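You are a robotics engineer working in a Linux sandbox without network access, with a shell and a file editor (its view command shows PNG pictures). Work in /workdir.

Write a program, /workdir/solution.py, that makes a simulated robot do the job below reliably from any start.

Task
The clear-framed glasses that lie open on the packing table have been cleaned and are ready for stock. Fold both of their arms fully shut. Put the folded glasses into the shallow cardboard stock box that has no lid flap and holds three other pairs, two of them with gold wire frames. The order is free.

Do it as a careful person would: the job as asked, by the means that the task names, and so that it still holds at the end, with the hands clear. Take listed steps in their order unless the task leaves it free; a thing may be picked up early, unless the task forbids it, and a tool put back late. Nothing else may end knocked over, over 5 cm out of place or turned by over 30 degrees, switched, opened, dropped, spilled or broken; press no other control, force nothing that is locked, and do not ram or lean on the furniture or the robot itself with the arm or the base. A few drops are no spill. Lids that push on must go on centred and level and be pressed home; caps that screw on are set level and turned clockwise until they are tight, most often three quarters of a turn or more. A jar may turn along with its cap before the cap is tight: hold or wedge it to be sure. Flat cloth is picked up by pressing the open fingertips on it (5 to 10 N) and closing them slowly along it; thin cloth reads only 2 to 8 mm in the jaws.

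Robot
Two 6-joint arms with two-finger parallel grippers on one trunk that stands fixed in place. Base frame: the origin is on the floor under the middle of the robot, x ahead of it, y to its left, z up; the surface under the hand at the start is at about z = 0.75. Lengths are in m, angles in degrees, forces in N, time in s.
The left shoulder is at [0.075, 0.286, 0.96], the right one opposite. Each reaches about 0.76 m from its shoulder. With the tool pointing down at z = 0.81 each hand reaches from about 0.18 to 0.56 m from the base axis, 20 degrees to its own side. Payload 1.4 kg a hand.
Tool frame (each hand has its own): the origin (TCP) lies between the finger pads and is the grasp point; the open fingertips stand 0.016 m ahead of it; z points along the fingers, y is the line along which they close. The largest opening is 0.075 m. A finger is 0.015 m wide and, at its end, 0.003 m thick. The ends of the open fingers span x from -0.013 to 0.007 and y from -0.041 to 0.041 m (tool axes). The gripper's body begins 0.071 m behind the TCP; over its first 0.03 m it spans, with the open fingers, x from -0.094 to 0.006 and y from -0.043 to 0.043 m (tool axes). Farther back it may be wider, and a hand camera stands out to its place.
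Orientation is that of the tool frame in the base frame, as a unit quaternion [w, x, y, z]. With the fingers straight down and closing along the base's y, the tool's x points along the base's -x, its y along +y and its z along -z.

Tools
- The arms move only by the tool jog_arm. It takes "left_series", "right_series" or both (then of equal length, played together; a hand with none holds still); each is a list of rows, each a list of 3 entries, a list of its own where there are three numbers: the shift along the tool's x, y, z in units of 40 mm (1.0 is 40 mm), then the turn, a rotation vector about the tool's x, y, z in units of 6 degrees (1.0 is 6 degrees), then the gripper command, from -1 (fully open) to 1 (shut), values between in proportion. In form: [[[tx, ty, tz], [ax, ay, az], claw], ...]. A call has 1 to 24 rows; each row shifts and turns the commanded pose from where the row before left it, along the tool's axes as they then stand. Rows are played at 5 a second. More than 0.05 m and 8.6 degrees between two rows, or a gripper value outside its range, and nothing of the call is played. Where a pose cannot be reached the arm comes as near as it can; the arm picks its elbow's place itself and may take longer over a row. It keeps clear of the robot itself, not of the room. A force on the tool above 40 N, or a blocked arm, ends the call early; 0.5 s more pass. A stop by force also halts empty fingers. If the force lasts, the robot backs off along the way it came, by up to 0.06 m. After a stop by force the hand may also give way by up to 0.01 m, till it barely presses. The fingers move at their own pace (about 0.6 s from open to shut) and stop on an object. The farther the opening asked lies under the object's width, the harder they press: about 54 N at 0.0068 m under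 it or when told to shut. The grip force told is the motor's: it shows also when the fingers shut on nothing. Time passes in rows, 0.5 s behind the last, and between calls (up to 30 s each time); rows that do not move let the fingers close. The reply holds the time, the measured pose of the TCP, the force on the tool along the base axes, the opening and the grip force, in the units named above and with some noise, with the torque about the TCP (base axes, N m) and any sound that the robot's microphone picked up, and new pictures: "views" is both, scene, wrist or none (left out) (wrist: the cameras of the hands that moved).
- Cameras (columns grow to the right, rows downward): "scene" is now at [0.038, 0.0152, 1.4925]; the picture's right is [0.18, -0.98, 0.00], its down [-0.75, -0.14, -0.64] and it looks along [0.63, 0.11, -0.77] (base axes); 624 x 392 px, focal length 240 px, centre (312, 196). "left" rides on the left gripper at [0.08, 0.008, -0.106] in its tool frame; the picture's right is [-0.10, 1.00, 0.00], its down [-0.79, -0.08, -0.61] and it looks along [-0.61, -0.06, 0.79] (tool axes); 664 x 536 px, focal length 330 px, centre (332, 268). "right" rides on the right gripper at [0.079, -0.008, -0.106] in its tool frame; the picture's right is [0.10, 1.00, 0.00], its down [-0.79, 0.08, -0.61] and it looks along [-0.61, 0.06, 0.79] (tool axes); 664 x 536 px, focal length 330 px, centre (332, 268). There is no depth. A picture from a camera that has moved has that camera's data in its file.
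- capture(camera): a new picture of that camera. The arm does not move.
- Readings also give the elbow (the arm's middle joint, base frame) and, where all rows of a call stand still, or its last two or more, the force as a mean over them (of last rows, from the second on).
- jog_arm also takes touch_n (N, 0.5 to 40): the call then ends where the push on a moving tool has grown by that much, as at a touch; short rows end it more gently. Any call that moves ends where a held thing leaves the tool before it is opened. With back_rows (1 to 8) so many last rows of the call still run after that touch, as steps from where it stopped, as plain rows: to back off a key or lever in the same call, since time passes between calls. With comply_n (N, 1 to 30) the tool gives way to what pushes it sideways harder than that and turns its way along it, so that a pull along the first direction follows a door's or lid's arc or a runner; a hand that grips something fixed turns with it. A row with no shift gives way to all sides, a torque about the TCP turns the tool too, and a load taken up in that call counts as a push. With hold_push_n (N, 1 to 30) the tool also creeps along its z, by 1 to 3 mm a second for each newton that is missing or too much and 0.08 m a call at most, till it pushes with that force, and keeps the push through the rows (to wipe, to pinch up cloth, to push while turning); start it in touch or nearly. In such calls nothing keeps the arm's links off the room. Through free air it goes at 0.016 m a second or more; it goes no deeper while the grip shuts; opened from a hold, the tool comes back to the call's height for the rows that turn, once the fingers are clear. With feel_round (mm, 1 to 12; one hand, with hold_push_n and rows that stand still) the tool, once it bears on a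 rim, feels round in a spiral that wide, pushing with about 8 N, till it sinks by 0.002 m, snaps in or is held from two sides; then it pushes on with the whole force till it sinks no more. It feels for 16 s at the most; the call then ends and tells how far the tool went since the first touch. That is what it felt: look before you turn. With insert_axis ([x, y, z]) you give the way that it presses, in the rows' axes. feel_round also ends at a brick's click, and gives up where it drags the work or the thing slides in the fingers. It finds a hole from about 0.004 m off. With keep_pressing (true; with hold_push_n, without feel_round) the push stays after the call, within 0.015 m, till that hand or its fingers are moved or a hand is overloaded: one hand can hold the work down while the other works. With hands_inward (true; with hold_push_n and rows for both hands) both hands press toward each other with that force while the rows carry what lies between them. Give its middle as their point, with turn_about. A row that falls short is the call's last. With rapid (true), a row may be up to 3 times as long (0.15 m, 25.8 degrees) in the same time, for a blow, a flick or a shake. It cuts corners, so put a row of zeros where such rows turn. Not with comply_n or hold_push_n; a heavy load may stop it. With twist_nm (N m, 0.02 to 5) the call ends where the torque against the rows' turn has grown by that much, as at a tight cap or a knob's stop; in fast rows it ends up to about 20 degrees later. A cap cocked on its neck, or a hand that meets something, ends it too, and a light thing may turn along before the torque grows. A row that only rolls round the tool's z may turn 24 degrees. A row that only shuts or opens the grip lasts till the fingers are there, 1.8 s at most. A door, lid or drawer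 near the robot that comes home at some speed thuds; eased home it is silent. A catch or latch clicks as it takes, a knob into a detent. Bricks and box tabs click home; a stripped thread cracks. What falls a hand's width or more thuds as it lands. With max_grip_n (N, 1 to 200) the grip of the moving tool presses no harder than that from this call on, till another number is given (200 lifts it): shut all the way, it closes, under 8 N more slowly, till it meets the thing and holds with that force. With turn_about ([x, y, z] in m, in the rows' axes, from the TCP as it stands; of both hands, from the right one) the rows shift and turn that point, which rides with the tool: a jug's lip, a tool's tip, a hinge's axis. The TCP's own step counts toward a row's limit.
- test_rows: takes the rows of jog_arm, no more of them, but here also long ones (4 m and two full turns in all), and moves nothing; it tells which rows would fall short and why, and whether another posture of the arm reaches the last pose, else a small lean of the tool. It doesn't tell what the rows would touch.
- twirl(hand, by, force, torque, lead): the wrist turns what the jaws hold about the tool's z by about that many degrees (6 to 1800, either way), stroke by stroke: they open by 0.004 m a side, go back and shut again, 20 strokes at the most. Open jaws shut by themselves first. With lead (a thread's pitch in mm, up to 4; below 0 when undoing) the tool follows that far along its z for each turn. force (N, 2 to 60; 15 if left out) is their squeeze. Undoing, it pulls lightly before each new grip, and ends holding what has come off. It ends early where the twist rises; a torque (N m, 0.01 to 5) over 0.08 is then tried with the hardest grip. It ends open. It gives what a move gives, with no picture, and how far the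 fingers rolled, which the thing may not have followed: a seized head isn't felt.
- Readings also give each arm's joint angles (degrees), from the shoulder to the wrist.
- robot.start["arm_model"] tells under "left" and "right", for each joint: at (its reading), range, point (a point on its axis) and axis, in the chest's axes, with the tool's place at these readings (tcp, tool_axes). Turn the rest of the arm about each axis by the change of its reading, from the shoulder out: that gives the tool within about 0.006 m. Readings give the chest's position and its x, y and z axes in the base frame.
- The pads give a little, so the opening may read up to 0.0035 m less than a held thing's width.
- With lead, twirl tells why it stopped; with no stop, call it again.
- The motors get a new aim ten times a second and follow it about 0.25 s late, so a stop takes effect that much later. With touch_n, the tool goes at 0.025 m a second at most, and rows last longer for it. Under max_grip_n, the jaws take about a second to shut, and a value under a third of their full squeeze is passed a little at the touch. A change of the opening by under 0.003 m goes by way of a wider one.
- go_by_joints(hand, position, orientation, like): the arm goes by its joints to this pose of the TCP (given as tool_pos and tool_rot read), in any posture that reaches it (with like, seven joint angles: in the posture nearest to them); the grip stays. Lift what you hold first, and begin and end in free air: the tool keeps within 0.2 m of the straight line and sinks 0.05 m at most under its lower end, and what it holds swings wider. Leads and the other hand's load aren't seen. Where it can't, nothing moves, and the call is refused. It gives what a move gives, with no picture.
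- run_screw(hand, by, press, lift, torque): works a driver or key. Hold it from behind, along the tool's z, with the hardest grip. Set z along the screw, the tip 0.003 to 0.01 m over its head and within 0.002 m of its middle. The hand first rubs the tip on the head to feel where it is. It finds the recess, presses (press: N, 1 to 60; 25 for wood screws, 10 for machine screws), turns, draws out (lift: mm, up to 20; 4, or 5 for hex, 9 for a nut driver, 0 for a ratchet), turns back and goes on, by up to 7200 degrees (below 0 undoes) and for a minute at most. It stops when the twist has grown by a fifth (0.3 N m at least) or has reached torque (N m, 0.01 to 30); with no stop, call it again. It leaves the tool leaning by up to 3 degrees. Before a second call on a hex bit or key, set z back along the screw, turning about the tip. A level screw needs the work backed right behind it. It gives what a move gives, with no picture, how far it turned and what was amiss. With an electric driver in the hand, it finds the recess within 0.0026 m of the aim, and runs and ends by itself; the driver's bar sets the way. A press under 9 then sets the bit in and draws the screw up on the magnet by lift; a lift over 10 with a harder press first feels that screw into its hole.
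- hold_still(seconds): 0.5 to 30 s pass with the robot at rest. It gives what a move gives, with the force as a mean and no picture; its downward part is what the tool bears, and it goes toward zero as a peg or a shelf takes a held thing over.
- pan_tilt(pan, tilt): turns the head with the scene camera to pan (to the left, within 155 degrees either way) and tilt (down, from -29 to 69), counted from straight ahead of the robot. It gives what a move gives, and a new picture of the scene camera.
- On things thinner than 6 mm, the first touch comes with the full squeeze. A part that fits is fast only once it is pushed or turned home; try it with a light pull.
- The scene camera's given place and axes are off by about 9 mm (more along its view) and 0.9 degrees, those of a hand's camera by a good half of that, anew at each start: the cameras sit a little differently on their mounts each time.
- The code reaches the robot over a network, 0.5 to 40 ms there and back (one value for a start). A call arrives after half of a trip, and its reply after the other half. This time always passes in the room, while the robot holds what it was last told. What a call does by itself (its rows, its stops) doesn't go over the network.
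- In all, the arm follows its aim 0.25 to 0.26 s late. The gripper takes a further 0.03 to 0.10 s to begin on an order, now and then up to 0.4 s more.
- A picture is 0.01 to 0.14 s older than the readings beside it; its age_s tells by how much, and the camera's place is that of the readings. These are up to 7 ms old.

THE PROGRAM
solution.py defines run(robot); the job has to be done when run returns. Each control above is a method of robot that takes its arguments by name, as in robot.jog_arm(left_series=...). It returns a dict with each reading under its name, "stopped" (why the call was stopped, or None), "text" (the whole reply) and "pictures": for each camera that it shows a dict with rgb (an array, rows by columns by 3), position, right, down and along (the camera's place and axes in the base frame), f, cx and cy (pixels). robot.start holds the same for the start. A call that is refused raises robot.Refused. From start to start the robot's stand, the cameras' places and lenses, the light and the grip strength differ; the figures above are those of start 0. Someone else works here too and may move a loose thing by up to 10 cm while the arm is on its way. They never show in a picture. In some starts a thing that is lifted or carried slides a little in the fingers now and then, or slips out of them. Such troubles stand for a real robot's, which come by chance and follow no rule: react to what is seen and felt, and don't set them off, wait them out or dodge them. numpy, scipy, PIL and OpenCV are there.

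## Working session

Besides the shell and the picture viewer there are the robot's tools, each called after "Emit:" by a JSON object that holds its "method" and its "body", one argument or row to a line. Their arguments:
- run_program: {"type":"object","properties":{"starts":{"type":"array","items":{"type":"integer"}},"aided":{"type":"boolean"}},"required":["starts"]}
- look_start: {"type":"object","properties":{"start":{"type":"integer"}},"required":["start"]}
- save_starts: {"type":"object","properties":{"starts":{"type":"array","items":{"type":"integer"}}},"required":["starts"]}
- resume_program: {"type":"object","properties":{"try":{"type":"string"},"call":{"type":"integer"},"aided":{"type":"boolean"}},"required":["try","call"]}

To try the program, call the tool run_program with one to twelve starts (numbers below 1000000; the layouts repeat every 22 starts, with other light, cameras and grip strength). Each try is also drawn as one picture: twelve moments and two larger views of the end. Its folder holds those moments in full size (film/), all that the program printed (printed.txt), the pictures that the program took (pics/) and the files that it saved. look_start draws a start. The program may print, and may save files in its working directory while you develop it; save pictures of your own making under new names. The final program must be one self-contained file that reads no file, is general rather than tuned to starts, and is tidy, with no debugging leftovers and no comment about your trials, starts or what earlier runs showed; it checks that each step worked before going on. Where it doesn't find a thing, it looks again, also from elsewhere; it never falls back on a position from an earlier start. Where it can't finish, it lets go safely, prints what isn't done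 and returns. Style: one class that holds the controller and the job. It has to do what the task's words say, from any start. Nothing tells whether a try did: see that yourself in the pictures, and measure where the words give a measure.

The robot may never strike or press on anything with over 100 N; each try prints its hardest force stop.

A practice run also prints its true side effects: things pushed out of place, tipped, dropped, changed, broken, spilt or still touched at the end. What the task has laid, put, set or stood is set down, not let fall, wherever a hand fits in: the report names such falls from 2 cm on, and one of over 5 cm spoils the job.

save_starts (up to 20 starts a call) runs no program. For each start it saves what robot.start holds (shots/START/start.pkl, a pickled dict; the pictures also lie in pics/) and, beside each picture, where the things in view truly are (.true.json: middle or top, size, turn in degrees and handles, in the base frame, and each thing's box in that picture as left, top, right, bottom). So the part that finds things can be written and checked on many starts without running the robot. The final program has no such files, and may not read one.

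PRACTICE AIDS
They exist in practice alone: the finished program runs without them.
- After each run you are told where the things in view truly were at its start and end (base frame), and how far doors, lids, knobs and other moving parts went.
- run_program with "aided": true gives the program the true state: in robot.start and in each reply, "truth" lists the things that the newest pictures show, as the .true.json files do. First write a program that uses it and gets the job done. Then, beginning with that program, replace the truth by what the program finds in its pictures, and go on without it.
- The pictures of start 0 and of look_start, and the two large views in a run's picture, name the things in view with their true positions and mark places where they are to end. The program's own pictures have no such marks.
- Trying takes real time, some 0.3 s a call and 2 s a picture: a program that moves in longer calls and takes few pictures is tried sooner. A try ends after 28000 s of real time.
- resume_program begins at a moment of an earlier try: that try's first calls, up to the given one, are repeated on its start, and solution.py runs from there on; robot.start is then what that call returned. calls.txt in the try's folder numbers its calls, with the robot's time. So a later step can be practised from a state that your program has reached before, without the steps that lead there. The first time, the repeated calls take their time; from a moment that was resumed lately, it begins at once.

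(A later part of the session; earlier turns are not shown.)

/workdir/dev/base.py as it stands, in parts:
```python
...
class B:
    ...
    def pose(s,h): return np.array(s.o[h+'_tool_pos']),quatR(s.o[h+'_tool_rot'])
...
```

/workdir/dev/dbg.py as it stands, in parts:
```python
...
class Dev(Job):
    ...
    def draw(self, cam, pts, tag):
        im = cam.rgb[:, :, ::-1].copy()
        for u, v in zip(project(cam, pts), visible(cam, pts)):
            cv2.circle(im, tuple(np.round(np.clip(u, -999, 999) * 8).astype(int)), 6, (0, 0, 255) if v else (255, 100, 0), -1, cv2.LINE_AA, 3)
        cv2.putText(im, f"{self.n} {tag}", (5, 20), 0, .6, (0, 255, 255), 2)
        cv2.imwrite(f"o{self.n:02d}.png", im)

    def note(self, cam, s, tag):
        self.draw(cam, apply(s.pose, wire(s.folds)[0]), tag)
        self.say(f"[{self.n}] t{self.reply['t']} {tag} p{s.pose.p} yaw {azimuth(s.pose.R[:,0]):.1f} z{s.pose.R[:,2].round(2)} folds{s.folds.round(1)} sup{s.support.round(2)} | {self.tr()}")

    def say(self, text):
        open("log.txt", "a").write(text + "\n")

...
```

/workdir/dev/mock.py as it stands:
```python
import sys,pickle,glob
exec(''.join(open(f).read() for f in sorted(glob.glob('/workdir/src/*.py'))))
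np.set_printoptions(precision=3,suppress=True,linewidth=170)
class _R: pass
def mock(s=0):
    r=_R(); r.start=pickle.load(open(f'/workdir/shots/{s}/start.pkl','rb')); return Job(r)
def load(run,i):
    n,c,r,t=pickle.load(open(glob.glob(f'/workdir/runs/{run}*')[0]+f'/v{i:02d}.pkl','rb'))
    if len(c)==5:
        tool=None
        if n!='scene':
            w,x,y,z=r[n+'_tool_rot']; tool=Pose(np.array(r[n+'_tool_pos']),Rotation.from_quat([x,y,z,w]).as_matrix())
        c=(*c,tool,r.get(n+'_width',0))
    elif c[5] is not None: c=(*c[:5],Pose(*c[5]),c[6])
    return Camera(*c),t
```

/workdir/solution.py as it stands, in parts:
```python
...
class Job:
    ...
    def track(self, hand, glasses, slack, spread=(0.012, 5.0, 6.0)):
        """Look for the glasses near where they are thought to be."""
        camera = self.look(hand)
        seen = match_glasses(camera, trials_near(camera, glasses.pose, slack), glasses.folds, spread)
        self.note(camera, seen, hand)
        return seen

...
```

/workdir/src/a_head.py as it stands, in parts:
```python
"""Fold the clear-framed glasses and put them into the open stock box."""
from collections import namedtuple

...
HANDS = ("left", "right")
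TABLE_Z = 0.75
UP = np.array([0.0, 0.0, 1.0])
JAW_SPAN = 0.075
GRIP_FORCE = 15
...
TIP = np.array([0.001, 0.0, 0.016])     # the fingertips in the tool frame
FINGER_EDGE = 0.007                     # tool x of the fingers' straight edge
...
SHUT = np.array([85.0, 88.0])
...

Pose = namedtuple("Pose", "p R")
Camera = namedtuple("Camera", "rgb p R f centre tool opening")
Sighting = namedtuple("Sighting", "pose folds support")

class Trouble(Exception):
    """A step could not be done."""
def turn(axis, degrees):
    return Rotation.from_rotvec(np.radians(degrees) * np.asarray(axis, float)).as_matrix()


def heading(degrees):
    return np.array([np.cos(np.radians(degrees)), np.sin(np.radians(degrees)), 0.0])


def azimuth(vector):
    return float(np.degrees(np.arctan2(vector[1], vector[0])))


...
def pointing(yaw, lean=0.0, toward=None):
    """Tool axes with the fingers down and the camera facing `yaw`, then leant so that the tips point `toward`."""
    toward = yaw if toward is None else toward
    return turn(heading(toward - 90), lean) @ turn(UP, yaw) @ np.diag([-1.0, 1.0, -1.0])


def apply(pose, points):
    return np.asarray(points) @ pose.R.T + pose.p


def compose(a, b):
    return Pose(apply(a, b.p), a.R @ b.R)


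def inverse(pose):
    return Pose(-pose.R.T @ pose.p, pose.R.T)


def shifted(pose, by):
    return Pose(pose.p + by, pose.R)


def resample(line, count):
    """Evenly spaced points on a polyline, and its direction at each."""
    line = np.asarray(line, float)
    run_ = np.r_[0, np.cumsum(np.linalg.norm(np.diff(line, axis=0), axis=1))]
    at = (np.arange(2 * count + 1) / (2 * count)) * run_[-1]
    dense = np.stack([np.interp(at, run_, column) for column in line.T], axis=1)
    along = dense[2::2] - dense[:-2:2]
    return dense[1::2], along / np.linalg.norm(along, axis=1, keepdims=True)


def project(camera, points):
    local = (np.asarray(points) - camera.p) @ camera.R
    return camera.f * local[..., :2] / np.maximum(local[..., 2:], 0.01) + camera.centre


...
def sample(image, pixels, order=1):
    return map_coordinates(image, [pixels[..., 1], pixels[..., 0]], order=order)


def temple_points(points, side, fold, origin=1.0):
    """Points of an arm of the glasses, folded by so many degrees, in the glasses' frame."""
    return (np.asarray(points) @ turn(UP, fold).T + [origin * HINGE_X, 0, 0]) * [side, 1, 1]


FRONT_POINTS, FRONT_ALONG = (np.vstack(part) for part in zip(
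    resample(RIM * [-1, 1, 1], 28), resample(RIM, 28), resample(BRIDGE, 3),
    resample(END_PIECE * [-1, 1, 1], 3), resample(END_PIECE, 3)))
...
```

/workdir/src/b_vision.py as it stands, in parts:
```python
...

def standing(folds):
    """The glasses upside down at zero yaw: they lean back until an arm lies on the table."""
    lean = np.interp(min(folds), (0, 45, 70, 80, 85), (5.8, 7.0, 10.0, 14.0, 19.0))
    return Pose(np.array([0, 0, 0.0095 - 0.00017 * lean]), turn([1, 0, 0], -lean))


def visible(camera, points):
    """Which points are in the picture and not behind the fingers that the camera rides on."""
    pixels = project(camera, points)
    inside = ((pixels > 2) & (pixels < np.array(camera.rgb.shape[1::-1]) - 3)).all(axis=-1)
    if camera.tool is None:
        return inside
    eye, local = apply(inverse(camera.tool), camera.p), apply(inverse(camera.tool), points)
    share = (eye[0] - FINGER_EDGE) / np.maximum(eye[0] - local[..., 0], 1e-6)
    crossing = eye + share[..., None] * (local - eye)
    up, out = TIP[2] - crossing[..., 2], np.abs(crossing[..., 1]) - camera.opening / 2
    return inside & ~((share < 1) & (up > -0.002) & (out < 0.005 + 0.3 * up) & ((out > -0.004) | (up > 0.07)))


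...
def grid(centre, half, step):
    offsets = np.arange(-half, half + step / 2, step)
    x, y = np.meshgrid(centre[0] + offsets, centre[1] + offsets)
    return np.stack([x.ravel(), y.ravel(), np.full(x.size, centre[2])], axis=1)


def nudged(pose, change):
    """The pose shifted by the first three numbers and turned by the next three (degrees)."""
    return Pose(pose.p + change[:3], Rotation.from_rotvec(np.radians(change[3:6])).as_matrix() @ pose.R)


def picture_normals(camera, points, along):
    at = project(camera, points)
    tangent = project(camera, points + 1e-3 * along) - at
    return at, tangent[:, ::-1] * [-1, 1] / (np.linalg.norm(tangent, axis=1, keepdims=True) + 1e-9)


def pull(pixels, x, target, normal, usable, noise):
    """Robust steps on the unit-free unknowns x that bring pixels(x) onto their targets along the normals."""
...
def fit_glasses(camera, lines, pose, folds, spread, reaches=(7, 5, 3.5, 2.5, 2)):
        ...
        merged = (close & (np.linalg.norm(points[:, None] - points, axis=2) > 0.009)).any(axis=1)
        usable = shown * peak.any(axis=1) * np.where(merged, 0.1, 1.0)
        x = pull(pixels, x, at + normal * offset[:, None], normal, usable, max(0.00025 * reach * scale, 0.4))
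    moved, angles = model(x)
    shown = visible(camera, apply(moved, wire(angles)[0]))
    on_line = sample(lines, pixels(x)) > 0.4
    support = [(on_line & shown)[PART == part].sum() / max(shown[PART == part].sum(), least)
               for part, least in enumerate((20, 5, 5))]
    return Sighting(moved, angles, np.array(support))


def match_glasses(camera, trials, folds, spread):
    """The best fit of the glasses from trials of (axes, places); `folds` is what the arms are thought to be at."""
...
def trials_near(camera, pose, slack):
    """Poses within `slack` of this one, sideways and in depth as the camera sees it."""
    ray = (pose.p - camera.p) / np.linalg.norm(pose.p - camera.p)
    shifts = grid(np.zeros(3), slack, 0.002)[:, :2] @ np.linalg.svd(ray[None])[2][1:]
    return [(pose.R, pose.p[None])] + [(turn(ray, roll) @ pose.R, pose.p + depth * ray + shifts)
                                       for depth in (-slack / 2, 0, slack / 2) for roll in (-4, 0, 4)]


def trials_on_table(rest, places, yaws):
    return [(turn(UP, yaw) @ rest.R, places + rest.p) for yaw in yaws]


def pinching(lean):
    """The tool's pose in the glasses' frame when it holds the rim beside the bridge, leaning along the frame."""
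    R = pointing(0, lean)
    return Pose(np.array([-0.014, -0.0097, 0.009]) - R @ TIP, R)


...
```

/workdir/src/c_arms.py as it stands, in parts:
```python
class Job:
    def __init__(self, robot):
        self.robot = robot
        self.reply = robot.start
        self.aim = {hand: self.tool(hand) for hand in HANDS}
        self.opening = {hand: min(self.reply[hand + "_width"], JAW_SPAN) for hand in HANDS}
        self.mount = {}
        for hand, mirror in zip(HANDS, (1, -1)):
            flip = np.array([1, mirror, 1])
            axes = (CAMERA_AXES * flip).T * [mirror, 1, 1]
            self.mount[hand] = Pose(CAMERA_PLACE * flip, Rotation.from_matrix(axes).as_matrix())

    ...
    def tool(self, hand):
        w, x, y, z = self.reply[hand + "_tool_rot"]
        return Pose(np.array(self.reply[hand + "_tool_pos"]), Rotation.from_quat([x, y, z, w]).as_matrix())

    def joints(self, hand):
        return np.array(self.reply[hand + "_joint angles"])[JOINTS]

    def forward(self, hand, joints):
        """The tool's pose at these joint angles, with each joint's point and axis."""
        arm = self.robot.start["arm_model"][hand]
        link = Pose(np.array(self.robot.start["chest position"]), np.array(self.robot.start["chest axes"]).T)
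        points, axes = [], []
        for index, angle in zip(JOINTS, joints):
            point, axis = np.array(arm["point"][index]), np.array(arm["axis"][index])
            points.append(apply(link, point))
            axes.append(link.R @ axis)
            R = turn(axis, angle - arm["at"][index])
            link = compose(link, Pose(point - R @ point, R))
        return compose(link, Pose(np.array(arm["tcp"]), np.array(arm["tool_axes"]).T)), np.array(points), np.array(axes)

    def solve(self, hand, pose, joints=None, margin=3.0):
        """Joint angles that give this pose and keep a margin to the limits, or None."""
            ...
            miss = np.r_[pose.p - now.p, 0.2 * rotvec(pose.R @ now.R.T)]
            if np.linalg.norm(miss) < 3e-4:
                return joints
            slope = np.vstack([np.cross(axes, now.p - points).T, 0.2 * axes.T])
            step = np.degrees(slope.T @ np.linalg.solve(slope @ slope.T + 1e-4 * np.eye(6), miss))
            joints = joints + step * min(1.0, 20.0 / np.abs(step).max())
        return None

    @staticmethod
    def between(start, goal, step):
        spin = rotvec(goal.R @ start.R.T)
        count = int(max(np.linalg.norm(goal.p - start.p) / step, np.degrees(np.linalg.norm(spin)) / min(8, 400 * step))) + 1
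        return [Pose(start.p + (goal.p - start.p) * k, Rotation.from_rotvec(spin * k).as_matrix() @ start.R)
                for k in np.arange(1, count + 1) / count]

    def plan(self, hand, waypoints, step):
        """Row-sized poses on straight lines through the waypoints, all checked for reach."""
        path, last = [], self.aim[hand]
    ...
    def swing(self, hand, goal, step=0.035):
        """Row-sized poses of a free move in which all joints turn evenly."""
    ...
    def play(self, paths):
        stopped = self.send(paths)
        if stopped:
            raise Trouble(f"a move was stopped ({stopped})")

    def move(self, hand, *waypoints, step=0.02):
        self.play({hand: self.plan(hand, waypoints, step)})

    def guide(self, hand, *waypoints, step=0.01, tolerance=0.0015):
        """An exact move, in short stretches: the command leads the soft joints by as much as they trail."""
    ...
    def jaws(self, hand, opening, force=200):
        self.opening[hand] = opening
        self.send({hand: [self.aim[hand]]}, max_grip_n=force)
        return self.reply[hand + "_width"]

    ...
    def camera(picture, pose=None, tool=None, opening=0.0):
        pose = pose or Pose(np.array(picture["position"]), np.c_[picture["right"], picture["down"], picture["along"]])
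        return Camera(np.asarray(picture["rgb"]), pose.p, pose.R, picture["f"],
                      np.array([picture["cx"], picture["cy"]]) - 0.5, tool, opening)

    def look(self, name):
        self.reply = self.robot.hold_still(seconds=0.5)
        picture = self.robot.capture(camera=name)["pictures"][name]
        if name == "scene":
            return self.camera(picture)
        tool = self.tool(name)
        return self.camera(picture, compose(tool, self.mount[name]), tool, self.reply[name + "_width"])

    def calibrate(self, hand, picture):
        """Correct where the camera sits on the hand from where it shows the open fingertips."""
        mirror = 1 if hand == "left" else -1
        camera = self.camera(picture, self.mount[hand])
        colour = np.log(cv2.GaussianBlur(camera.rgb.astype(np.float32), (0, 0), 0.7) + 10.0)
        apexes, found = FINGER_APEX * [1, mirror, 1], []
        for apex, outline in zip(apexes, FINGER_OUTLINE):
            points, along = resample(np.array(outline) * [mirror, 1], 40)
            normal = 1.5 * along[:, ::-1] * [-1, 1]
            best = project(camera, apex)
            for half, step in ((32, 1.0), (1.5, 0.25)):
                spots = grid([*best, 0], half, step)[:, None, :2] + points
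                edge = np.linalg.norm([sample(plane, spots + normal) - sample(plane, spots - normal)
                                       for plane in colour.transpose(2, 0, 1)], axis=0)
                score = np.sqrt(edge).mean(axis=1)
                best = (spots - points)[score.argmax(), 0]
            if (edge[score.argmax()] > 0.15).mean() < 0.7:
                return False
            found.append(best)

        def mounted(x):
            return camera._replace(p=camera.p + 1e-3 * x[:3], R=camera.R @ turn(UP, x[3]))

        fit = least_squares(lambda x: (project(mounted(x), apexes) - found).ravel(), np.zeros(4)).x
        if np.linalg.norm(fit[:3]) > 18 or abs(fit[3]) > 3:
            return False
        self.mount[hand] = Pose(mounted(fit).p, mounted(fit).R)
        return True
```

View /workdir/tmp/a.png

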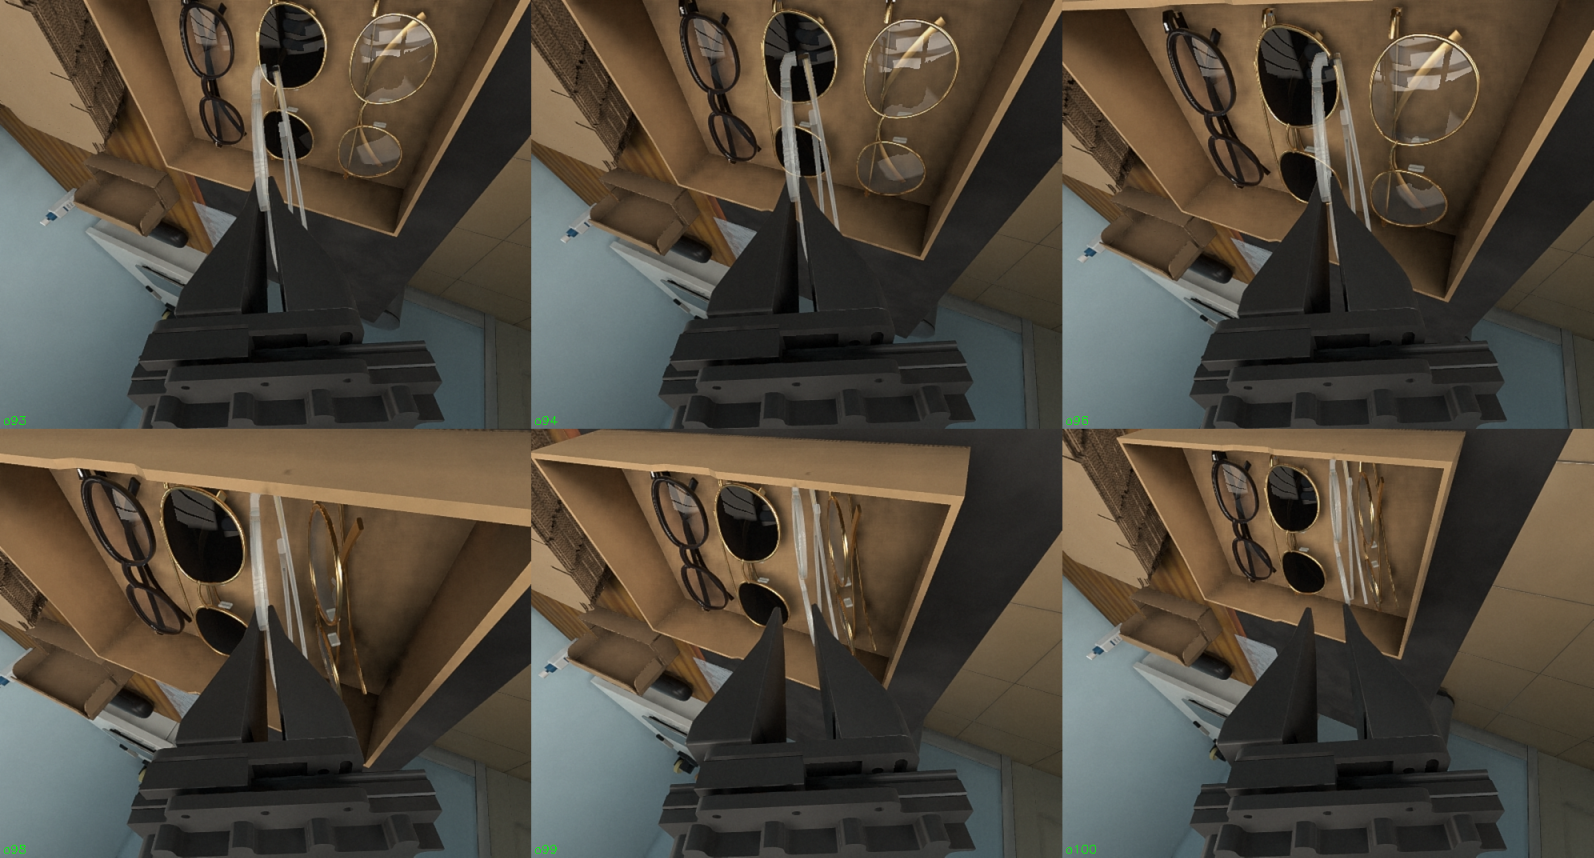

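```bash
cd /workdir
python3 - <<'E'
s=open('src/b_vision.py').read()
a=s.index('def standing(folds)'); b=s.index('def visible(')
s=s[:a]+'''def resting(face, folds):
    """The glasses on the table at zero yaw: standing upside down (face 0), lenses up (1) or lenses down (-1)."""
    if face:
        return Pose(np.array([0, 0, 0.0075 if face > 0 else 0.0125]), turn([0, 1, 0], -4 * (face > 0)) @ turn([1, 0, 0], -85 if face > 0 else 90))
    lean = np.interp(min(folds), (0, 45, 70, 80, 85), (5.8, 7.0, 11.0, 19.0, 30.0))
    return Pose(np.array([0, 0, 0.0095 - 0.00017 * lean]), turn([1, 0, 0], -lean))


def facing(pose):
    """1 if the lenses look up, -1 if down, 0 if the glasses stand."""
    return int(np.round(-0.7 * pose.R[2, 1]))


'''+s[b:]
a=s.index('def pinching(lean)')
s=s[:a]+'''def box_walls(count=14):
    """For each wall of the box: its outward direction, and points along its foot."""
    for k in range(4):
        out, side = heading(90 * k), heading(90 * k + 90)
        yield out, BOX_HALF[k % 2] * out + np.linspace(-0.9, 0.9, count)[:, None] * BOX_HALF[1 - k % 2] * side


def search_box(camera, places, yaws):
    """Where an outline of the box's size has cardboard inside and none outside, as a lid flap or a neighbour would give."""
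    colour = np.log(cv2.GaussianBlur(camera.rgb.astype(np.float32), (0, 0), 1.0) + 10.0)
    cardboard = np.clip((colour[..., 0] - colour[..., 2] - 0.25) / 0.2, 0, 1)
    found = []
    for yaw in yaws:
        R, score = turn(UP, yaw), 0.0
        for out, foot in box_walls(6):
            out, foot = R @ out, places[:, None] + foot @ R.T
            near = ((camera.p - foot) @ out > 0)[..., None]
            edge = np.where(near, foot, foot + BOX_HEIGHT * UP)
            inner, outer = edge + 0.008 * np.where(near, UP, -out), edge + 0.008 * out
            step = sample(cardboard, project(camera, inner), 0) - sample(cardboard, project(camera, outer), 0)
            score = score + (step * visible(camera, outer)).mean(axis=1) / 4
        found += [(score[i], Pose(places[i], R)) for i in np.argsort(-score)[:1]]
    return [pose for _, pose in sorted(found, key=lambda entry: -entry[0])[:3]]


def fit_box(camera, pose, spread):
    """Pull the box's edges onto steps in brightness: the rim is paler than both its sides, a wall than the table."""
    scale = camera.f / np.linalg.norm(pose.p - camera.p)
    bright = np.log(cv2.GaussianBlur(camera.rgb[..., 0].astype(np.float32), (0, 0), max(0.0006 * scale, 0.5)) + 10.0)
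    edges = []
    for out, foot in box_walls():
        edges += [(foot + BOX_HEIGHT * UP, out, -out), (foot + BOX_HEIGHT * UP - BOX_WALL * out, out, out)]
        if (apply(inverse(pose), camera.p) - foot[0]) @ out > 0.01:
            edges.append((foot, out, UP))
    points = np.vstack([line for line, _, _ in edges])
    along = np.vstack([np.tile(np.cross(UP, out), (len(line), 1)) for line, out, _ in edges])
    paler = np.vstack([np.tile(side, (len(line), 1)) for line, _, side in edges])
    doubt, x = np.repeat(spread, 3), np.zeros(6)

    def pixels(x):
        return project(camera, apply(nudged(pose, x * doubt), points))

    for reach in (16, 10, 6, 3, 2):
        moved = nudged(pose, x * doubt)
        at, normal = picture_normals(camera, apply(moved, points), along @ moved.R.T)
        normal *= np.sign(((project(camera, apply(moved, points + 1e-3 * paler)) - at) * normal).sum(axis=1))[:, None]
        steps = np.linspace(-1, 1, 61) * max(reach * 1e-3 * scale, 1.5)
        spots, half = at[:, None] + normal[:, None] * steps[:, None], max(0.001 * scale, 0.8) * normal[:, None]
        rise = np.minimum(sample(bright, spots + half), sample(bright, spots + 2 * half)) - sample(bright, spots - half)
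        best = (rise * (1 - 0.5 * (steps / steps[-1]) ** 2)).argmax(axis=1)
        shown = visible(camera, apply(moved, points))
        usable = shown & (rise[np.arange(len(at)), best] > 0.06)
        x = pull(pixels, x, at + normal * steps[best, None], normal, usable, max(0.0002 * reach * scale, 0.4))
    return nudged(pose, x * doubt), usable.sum() / max(shown.sum(), 50)


def pinching(lean, end=-1):
    """The tool's pose in the glasses' frame when it holds a rim beside the bridge, leaning along the frame."""
    R = pointing(90 + 90 * end, lean)
    return Pose(np.array([0.014 * end, -0.0097, 0.009]) - R @ TIP, R)


def lying(face, end):
    """A frame in the middle of flat-lying glasses: z up, x from the lens at `end` toward the other one."""
    x, z = np.array([-end, 0, 0]), np.array([0, -face, 0])
    return Pose(np.array([0, -0.0087, 0.014]), np.c_[x, np.cross(z, x), z])


def clasping(lean, end, face):
    """The tool's pose in the glasses' frame when it spans the rim of one lens from above."""
    R = pointing(0, lean)
    corner = [-0.0375, 0, -0.012] if face > 0 else [-0.0365, 0, -0.005]
    return compose(lying(face, end), Pose(corner - R @ [FINGER_EDGE, 0, TIP[2]], R))


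def pusher(side, fold):
    """The tool's pose in the glasses' frame when the straight edge of its shut fingers touches an arm from behind."""
    R = pointing(90 - 90 * side, 58, -90)
    return Pose(temple_points([0.002, 0.072, -0.004], side, fold) - R @ [FINGER_EDGE, 0, TIP[2]], R)


'''
open('src/b_vision.py','w').write(s)
s=open('src/a_head.py').read()
s=s.replace('Pose = namedtuple','''# The box's own frame: origin on the table under its middle, x along its length.
BOX_HALF = np.array([0.125, 0.083])
BOX_HEIGHT = 0.058
BOX_WALL = 0.006
STOCK_HEIGHT = 0.027                    # the pairs that lie in it reach this high

Pose = namedtuple''',1)
open('src/a_head.py','w').write(s)
E
cat > tmp/box.py <<'E'
exec(open('/workdir/dev/mock.py').read())
import time
ims=[]
for run,ids in (('013',(1,36,43,44,46,50)),('010',(1,)),('008',(1,))):
  for i in ids:
    try: cam,t=load(run,i)
    except Exception as e: print(e); continue
    tb=[x for x in t if x['name']=='left stock box' and 'top' in x][0]['top']
    t0=time.time()
    if cam.tool is None: c=search_box(cam,grid([.62,.1,TABLE_Z],.3,.008),range(-135,45,6)); sp=(.015,1)
    else: c=search_box(cam,grid([tb[0]+.03,tb[1],TABLE_Z],.13,.005),range(-75,-14,5)); sp=(.015,4)
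    p,s=max((fit_box(cam,k,sp) for k in c),key=lambda f:f[1])
    print(run,i,c[0].p,p.p,round(azimuth(p.R[:,0]),1),p.R[:,2],round(s,2),tb,round(time.time()-t0,1))
    im=cam.rgb[:,:,::-1].copy()
    for out,foot in box_walls():
        for q in (foot,foot+BOX_HEIGHT*UP,foot+BOX_HEIGHT*UP-BOX_WALL*out):
            for u in project(cam,apply(p,q)): cv2.circle(im,tuple(np.round(np.clip(u,-999,999)*8).astype(int)),8,(0,0,255),-1,cv2.LINE_AA,3)
    if cam.tool is not None: ims.append(im[:400])
cv2.imwrite('/workdir/tmp/a.png',np.vstack([np.hstack(ims[:2]),np.hstack(ims[2:4])]))
E
python3 tmp/box.py
```

```text
013 1 [0.68  0.128 0.75 ] [0.664 0.126 0.766] -47.4 [-0.013  0.006  1.   ] 0.96 [0.658, 0.121, 0.753] 0.9
013 36 [0.68  0.128 0.75 ] [0.663 0.126 0.766] -47.3 [-0.013  0.005  1.   ] 0.95 [0.658, 0.121, 0.753] 0.9
013 43 [0.668 0.121 0.75 ] [0.664 0.123 0.753] -45.4 [0.002 0.017 1.   ] 0.88 [0.658, 0.121, 0.753] 0.3
013 44 [0.673 0.126 0.75 ] [0.664 0.124 0.752] -45.6 [-0.004  0.013  1.   ] 0.78 [0.658, 0.121, 0.753] 0.2
013 46 [0.674 0.131 0.75 ] [0.674 0.13  0.75 ] -42.9 [-0.024  0.006  1.   ] 0.61 [0.659, 0.121, 0.753] 0.2
013 50 [0.674 0.126 0.75 ] [0.666 0.125 0.75 ] -45.6 [-0.019  0.041  0.999] 0.78 [0.659, 0.121, 0.753] 0.3
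010 1 [0.72 0.08 0.75] [0.695 0.073 0.775] -45.3 [-0.017 -0.005  1.   ] 0.92 [0.694, 0.086, 0.753] 0.9
008 1 [0.779 0.101 0.75 ] [0.704 0.169 0.76 ] -46.5 [-0.038 -0.046  0.998] 0.86 [0.694, 0.156, 0.753] 0.2
```

View /workdir/tmp/a.png

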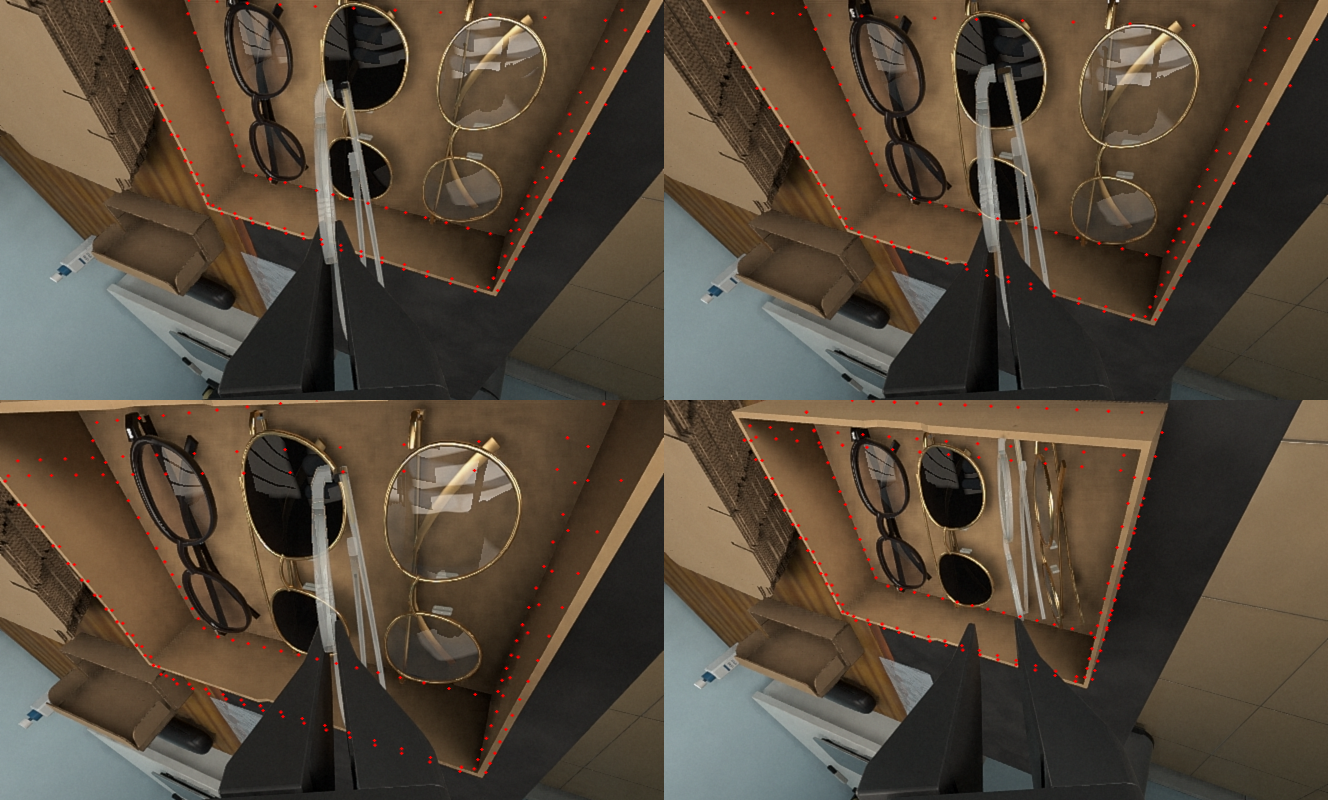

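```bash
cd /workdir && cat > src/d_job.py <<'E'

    def note(self, camera, seen, tag):
        pass

    def park(self, *hands):
        """Take the hands up and aside, out of the scene camera's way."""
        self.play({hand: self.swing(hand, Pose(np.array([0.36, 0.40 * SIDE_OF[hand], 1.12]), pointing(15, 62)))
                   for hand in hands})

    def prepare(self):
        """Park the hands and calibrate their cameras, trying other backgrounds where the fingers do not stand out."""
        self.opening = dict.fromkeys(HANDS, JAW_SPAN)
        self.park(*HANDS)
        for hand in HANDS:
            for yaw, lean in ((15, 62), (30, 75), (0, 50), (-10, 80), (45, 60)):
                pose = Pose(self.aim[hand].p, pointing(yaw * SIDE_OF[hand] if yaw != 15 else yaw, lean))
                if self.reaches(hand, pose):
                    self.play({hand: self.swing(hand, pose)})
                    if self.calibrate(hand, self.look(hand)):
                        break
        self.park(*HANDS)

    # ---------------------------------------------------------------- finding things

    def survey(self, pan, tilt):
        """Look over the table with the head camera. Returns its picture, the box, and the glasses if they lie outside it."""
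        self.robot.pan_tilt(pan=pan, tilt=tilt)
        camera = self.look("scene")
        places = grid([0.6, 0.1, TABLE_Z], 0.32, 0.008)
        box, support = max((fit_box(camera, pose, (0.003, 1.0)) for pose in search_box(camera, places, range(-135, 45, 6))),
                           key=lambda fit: fit[1])
        self.note(camera, (box, support), "scene box")
        if support < 0.6:
            raise Trouble("the stock box is not to be seen")
        box = level(box)
        places = grid([0.52, 0.0, TABLE_Z], 0.4, 0.005)
        near = np.min([np.linalg.norm(places - self.shoulder(hand), axis=1) for hand in HANDS], axis=0) < 0.72
        places = places[near & (places[:, 0] > 0.25) & (box_distance(box, places) > 0.005)]
        sightings = []
        for face, folds in ((0, np.zeros(2)), (0, SHUT), (1, SHUT), (-1, SHUT)):
            trials = trials_on_table(resting(face, folds), places, range(0, 360, 8))
            sightings.append(match_glasses(camera, trials, folds, (0.003, 3.0, 20.0 if face == 0 else 4.0)))
            self.note(camera, sightings[-1], "scene")
        glasses = max(sightings, key=lambda seen: seen.score)
        return camera, box, glasses if glasses.support[0] > 0.7 else None

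    def track(self, hand, glasses, slack, spread):
        """Look for the glasses near where they are thought to be."""
        camera = self.look(hand)
        seen = match_glasses(camera, trials_near(camera, glasses.pose, slack), glasses.folds, spread)
        self.note(camera, seen, hand)
        if seen.support[0] < 0.6:
            raise Trouble(f"the {hand} camera has lost the glasses")
        return seen

    def track_box(self, box, slack):
        camera = self.look("left")
        places = grid([*box.p[:2], TABLE_Z], slack, 0.005)
        starts = [box] + search_box(camera, places, azimuth(box.R[:, 0]) + np.arange(-20, 21, 5))
        box, support = max((fit_box(camera, pose, (0.015, 3.0)) for pose in starts), key=lambda fit: fit[1])
        self.note(camera, (box, support), "left box")
        if support < 0.5:
            raise Trouble("the left camera has lost the box")
        return box

    def free_spots(self, camera, box, near):
        """Places of bare table in easy reach of both hands and clear of the box, the nearest first.
        Each is turned so that open arms would point at the left shoulder."""
        colour = cv2.medianBlur(camera.rgb, 9).astype(np.float32)
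        bare = ((colour.max(axis=2) < 140) & (np.ptp(colour, axis=2) < 0.3 * colour.max(axis=2) + 4)).astype(np.float32)
        spots = []
        for reach in (0.5, 0.525, 0.55):
            for bearing in range(-64, -30, 3):
                spot = Pose(self.shoulder("left") + reach * heading(bearing), turn(UP, bearing + 90))
                room = apply(spot, grid([0, 0.02, 0], 0.08, 0.02))
                clutter = 1 - sample(bare, project(camera, room), 0).mean()
                crowding = max(0.0, 0.12 - box_distance(box, apply(spot, grid([0, 0.07, 0], 0.08, 0.02))).min())
                spots.append((np.linalg.norm(spot.p - near) + clutter + 5 * crowding, spot))
        return [spot for _, spot in sorted(spots, key=lambda entry: entry[0])]

    # ---------------------------------------------------------------- holding the glasses

    def take(self, hand, glasses, grip):
        """Come down on the glasses under the hand's camera and grip them as `grip` says."""
        face = facing(glasses.pose)
        self.opening[hand] = 0.068 if face else 0.03
        self.play({hand: self.swing(hand, compose(glasses.pose, above(grip, face, 0.09)))})
        camera = self.look(hand)
        rest = resting(face, glasses.folds)
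        yaws = azimuth(glasses.pose.R[:, 0]) + np.arange(-16, 17, 4)
        trials = trials_on_table(rest, grid([*glasses.pose.p[:2], TABLE_Z], 0.06, 0.003), yaws)
        glasses = match_glasses(camera, trials, glasses.folds, (0.012, 5.0, 4.0 if face else 8.0))
        self.note(camera, glasses, hand)
        if glasses.support[0] < 0.7:
            raise Trouble("the glasses are not where they were")
        for height, spread in ((0.055, 0.012), (0.022, 0.005), (0.004, 0.003)):
            self.guide(hand, compose(glasses.pose, above(grip, face, height)))
            glasses = self.track(hand, glasses, 0.012, (spread, 500 * spread, 4.0))
        self.guide(hand, compose(glasses.pose, grip))
        self.holder, self.held = hand, glasses._replace(pose=inverse(grip))
        self.grip_width = 0.044 if face else 0.004
        self.jaws(hand, 0.0, GRIP_FORCE)
        self.carry(shifted(self.check_hold().pose, 0.014 * UP))
        return self.check_hold()

    def check_hold(self, folds=None, doubt=3.0):
        """Make sure that the glasses are in the fingers, and follow them if they have slid. Returns them as seen."""
        hand = self.holder
        expected = self.held._replace(pose=compose(self.tool(hand), self.held.pose))
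        if not 0.35 * self.grip_width < self.reply[hand + "_width"] < self.grip_width + 0.008:
            raise Trouble(f"the glasses are not in the {hand} hand")
        seen = self.track(hand, expected._replace(folds=expected.folds if folds is None else folds), 0.012, (0.003, 3.0, doubt))
        pose = compose(inverse(self.tool(hand)), seen.pose)
        slid = np.linalg.norm(apply(pose, FRONT_POINTS) - apply(self.held.pose, FRONT_POINTS), axis=1).max() > 0.005
        self.held = seen._replace(pose=pose if slid else self.held.pose)
        return self.held._replace(pose=compose(self.tool(hand), self.held.pose))

    def carry(self, *poses, step=0.015):
        self.guide(self.holder, *[compose(pose, inverse(self.held.pose)) for pose in poses], step=step, tolerance=0.002)

    def put_down(self, pose):
        """Lower the held glasses to this pose, let go and draw the fingers back."""
        hand = self.holder
        self.carry(shifted(pose, 0.015 * UP))
        self.check_hold()
        self.carry(pose, step=0.006)
        self.jaws(hand, self.reply[hand + "_width"] + 0.016, GRIP_FORCE)
        self.holder = None
        back = UP if self.grip_width > 0.02 else -self.aim[hand].R[:, 2]
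        self.move(hand, shifted(self.aim[hand], 0.05 * back), shifted(self.aim[hand], 0.05 * back + 0.04 * UP), step=0.012)

    # ---------------------------------------------------------------- folding

    def fold_arm(self, side):
        """Push one arm shut with the left fingertips while the right hand holds the frame."""
        k = (side + 1) // 2
        glasses = self.check_hold()
        at = glasses.folds[k] - 18
        self.move("left", compose(glasses.pose, STANDBY), compose(glasses.pose, shifted(pusher(side, at), [0, 0.04, 0.06])), step=0.03)
        glasses = self.track("left", glasses, 0.036, (0.012, 5.0, 3.0))
        for height in (0.045, 0.0):
            self.guide("left", compose(glasses.pose, shifted(pusher(side, at), [0, 0, height])))
            glasses = self.track("left", glasses, 0.012, (0.008, 4.0, 3.0))
        lag = 0.0
        for goal in (40, 70, SHUT[k] - 4, SHUT[k] + 2, SHUT[k] + 3):
            if goal < self.held.folds[k] + 2 or self.held.folds[k] > SHUT[k] - 2.5:
                continue
            aim = goal + lag
            self.guide("left", *[compose(glasses.pose, pusher(side, fold)) for fold in np.r_[np.arange(at, aim, 7)[1:], aim]])
            at, folds = aim, self.held.folds.copy()
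            folds[k] = min(goal, SHUT[k])
            folds = self.check_hold(folds, 8.0).folds
            lag = np.clip(at - folds[k], -5, 8)
            if at - folds[k] > 20:
                raise Trouble("the fingers have missed an arm of the glasses")
        self.move("left", *[compose(glasses.pose, shifted(pusher(side, at), away)) for away in ([0, 0.025, 0], [0, 0.07, 0.04])], step=0.015)

    def fold(self, spot):
        """Fold the right arm, which lies under the other, and then the left one."""
        self.carry(compose(spot, FOLDING))
        self.opening["left"] = 0.0
        self.play({"left": self.swing("left", compose(compose(spot, FOLDING), STANDBY))})
        for side in (1, -1, 1, -1):
            if self.check_hold(doubt=6.0).folds[(side + 1) // 2] < SHUT[(side + 1) // 2] - 4:
                self.fold_arm(side)
        self.move("left", shifted(self.aim["left"], spot.R @ [0, 0.04, 0.04]))
        self.park("left")
        if (self.check_hold(doubt=6.0).folds < SHUT - 4).any():
            raise Trouble("the arms of the glasses are not fully shut")

    def lay_flat(self, spot):
        """Lay the held, folded glasses on their arms, tilted so far back that they settle with the lenses up."""
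        yaw = azimuth(spot.p - self.shoulder("right")) + 90
        pose = compose(Pose(spot.p, turn(UP, yaw)), Pose(np.array([0, 0, 0.012]), turn([1, 0, 0], -60)))
        self.play({"right": self.swing("right", compose(shifted(pose, 0.025 * UP), inverse(self.held.pose)), 0.02)})
        self.put_down(pose)
        self.park("right")

    # ---------------------------------------------------------------- stowing

    def berth(self, box, face, end):
        """Where the glasses go: lengthwise on the two nearest pairs, over their lenses, where they tip none of them."""
        along, across = np.sign(apply(inverse(box), self.shoulder("left"))[:2])
        thickness = 0.02 if face > 0 else 0.004
        frame = Pose(np.array([0.038 * along, 0.028 * across, STOCK_HEIGHT + thickness + 0.005]), turn(UP, 90 + 90 * along))
        return compose(compose(box, frame), inverse(lying(face, end)))

    def stow(self, glasses, box):
        face = facing(glasses.pose)
        for lean, end in itertools.product((32, 42, 50, 20), (1, -1)):
            grip = clasping(lean, end, face)
            poses = [compose(pose, above(grip, face, height))
                     for pose in (glasses.pose, self.berth(box, face, end)) for height in (0, 0.09)]
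            if self.reaches("left", *poses):
                break
        else:
            raise Trouble("the left hand cannot bring the glasses from where they lie to the box")
        glasses = self.take("left", glasses, grip)
        over = shifted(self.berth(box, face, end), 0.07 * UP)
        self.carry(Pose(np.r_[glasses.pose.p[:2], over.p[2]], glasses.pose.R))
        self.check_hold()
        box = self.track_box(box, 0.13)
        for height, slack in ((0.07, 0.13), (0.045, 0.02)):
            self.carry(shifted(self.berth(box, face, end), height * UP))
            self.check_hold()
            box = self.track_box(box, slack)
        self.put_down(self.berth(box, face, end))
        self.track("left", glasses._replace(pose=self.berth(box, face, end)), 0.02, (0.012, 6.0, 4.0))
        self.park("left")
E
python3 - <<'E'
s=open('src/a_head.py').read()
s=s.replace('from collections','import itertools\nfrom collections',1).replace('TABLE_Z = 0.75','SIDE_OF = {"left": 1, "right": -1}\nTABLE_Z = 0.75').replace('"pose folds support"','"pose folds support score"')
s=s.replace('''def resample(''','''def level(pose):
    """The pose brought down on the table, with only its yaw kept."""
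    return Pose(np.r_[pose.p[:2], TABLE_Z], turn(UP, azimuth(pose.R[:, 0])))


def resample(''')
open('src/a_head.py','w').write(s)
s=open('src/b_vision.py').read()
s=s.replace('''    return Sighting(moved, angles, np.array(support))''','''    covered = np.unique(np.round(pixels(x)[on_line & shown] / (0.004 * scale)), axis=0)
    return Sighting(moved, angles, np.array(support), len(covered) - 0.5 * (shown & ~on_line).sum())''')
s=s.replace('''def search_box(''','''def box_distance(box, points):
    """How far outside the box's footprint these points lie."""
    return np.linalg.norm(np.maximum(np.abs(apply(inverse(box), points)[..., :2]) - BOX_HALF, 0), axis=-1)


def search_box(''')
s=s.replace('''def pusher(''','''def above(grip, face, height):
    """A grip drawn back by `height` on its way in."""
    return shifted(grip, height * np.array([0, -face, 1 - abs(face)]))


def pusher(''')
s=s.rstrip()+'''


# The glasses while they are folded, from the work spot; and the left tool between pushes, in their frame.
FOLDING = Pose(np.array([0, 0, 0.024]), turn([1, 0, 0], 10))
STANDBY = Pose(np.array([0, 0.17, 0.09]), pointing(-90, 50, -90))


'''
open('src/b_vision.py','w').write(s)
s=open('src/c_arms.py').read()
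s=s.replace('''        self.mount = {}
''','''        self.holder, self.held, self.grip_width = None, None, 0.0
        self.mount = {}
''')
s=s.replace('''    def forward(self''','''    def shoulder(self, hand):
        """The point of the table plane under the arm's first joint."""
        return np.r_[self.forward(hand, self.joints(hand))[1][0, :2], TABLE_Z]

    def forward(self''')
s=s.replace('''    @staticmethod
    def between(''','''    def reaches(self, hand, *poses):
        return all(self.solve(hand, pose) is not None for pose in poses)

    @staticmethod
    def between(''')
s=s.replace('def calibrate(self, hand, picture):','def calibrate(self, hand, camera):').replace("camera = self.camera(picture, self.mount[hand])","camera = camera._replace(p=self.mount[hand].p, R=self.mount[hand].R)")
open('src/c_arms.py','w').write(s)
s=open('dev/dbg.py').read()
s=s.replace('''    def note(self, cam, s, tag):
''','''    def calibrate(self, hand, cam):
        ok = super().calibrate(hand, cam); self.say(f"[{self.n}] calib {hand} {ok} {self.mount[hand].p}"); return ok

    def note(self, cam, s, tag):
        if len(s) == 2:
            self.draw(cam, apply(s[0], np.vstack([f + BOX_HEIGHT * UP - w * o for o, f in box_walls() for w in (0, BOX_WALL)])), tag)
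            tb = [t["top"] for t in self.truth or [] if t["name"] == "left stock box" and "top" in t]
            return self.say(f"[{self.n}] {tag} p{s[0].p} yaw {azimuth(s[0].R[:,0]):.1f} z{s[0].R[:,2].round(2)} sup {s[1]:.2f} | {tb}")
''').replace("sup{s.support.round(2)} |","sup{s.support.round(2)} {s.score:.0f} |")
open('dev/dbg.py','w').write(s)
E
cat > dev/e7.py <<'E'


def run(robot):
    j = Dev(robot)
    try: go(j)
    except Exception: j.say(traceback.format_exc()); print(traceback.format_exc()[-600:])

def go(j):
    j.prepare()
    cam, box, s = j.survey(0, 54)
    spot = j.free_spots(cam, box, s.pose.p)[0]; j.say(f"spot {spot.p}")
    j.take("right", s, pinching(15))
    j.fold(spot)
    j.lay_flat(spot)
    cam, box, s = j.survey(0, 54)
    j.stow(s, box)
    j.look("scene")
E
cat src/*.py dev/dbg.py dev/e7.py > solution.py; cat > tmp/t.py <<'E'
exec(open('/workdir/dev/mock.py').read())
import time
j=mock(3); print(j.shoulder('left'),j.shoulder('right'))
class Rb: 
    start=j.robot.start
    def pan_tilt(self,**k): pass
j.robot=Rb()
j.note=lambda c,s,t: print(t,s[0].p,round(azimuth(s[0].R[:,0])),s[1:])
for i in (1,36,51):
    cam,t=load('013',i); j.look=lambda n:cam
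    t0=time.time(); c,box,g=j.survey(0,54); print(time.time()-t0, g and facing(g.pose))
    if g: print([s.p for s in j.free_spots(cam,box,g.pose.p)[:3]])
E
python3 tmp/t.py
```

```text
[0.06 0.3  0.75] [ 0.06 -0.3   0.75]
scene box [0.677 0.129 0.751] -48 (np.float64(0.9357142857142857),)
scene [ 0.542 -0.119  0.76 ] 50 (array([3.434, 1.175]), array([1., 1., 1.]), np.float64(102.0))
scene [ 0.555 -0.121  0.754] 45 (array([88., -5.]), array([0.477, 0.875, 0.958]), np.float64(45.0))
scene [ 0.456 -0.129  0.758] -47 (array([88.   , 85.486]), array([0.385, 0.792, 0.708]), np.float64(30.0))
scene [ 0.552 -0.112  0.76 ] 48 (array([88.   , 86.446]), array([0.6  , 0.75 , 0.833]), np.float64(50.0))
7.855283737182617 0
[array([ 0.462, -0.075,  0.75 ]), array([ 0.442, -0.096,  0.75 ]), array([ 0.444, -0.058,  0.75 ])]
scene box [0.675 0.13  0.753] -46 (np.float64(0.9285714285714286),)
scene [ 0.472 -0.061  0.759] 62 (array([88.   , 90.291]), array([0.554, 0.792, 0.917]), np.float64(48.0))
scene [ 0.479 -0.068  0.754] 56 (array([84.247, 86.355]), array([0.985, 1.   , 0.917]), np.float64(76.5))
scene [ 0.47  -0.059  0.757] -121 (array([84.706, 84.739]), array([0.431, 0.583, 0.667]), np.float64(20.5))
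scene [ 0.492 -0.061  0.761] -121 (array([87.089, 87.241]), array([0.585, 0.917, 0.792]), np.float64(47.0))
7.253664255142212 0
[array([ 0.462, -0.075,  0.75 ]), array([ 0.444, -0.058,  0.75 ]), array([ 0.442, -0.096,  0.75 ])]
scene box [0.676 0.13  0.753] -46 (np.float64(0.9571428571428572),)
scene [0.741 0.245 0.76 ] 130 (array([10.281,  4.11 ]), array([0.154, 0.292, 0.917]), np.float64(-2.0))
scene [0.673 0.272 0.756] 45 (array([88.   , 88.125]), array([0.169, 0.75 , 0.75 ]), np.float64(5.0))
scene [0.667 0.268 0.758] -138 (array([83.243, 87.845]), array([0.231, 0.75 , 0.75 ]), np.float64(7.0))
scene [0.664 0.27  0.762] 45 (array([88., 91.]), array([0.2  , 0.875, 0.625]), np.float64(2.0))
7.083898544311523 None
```

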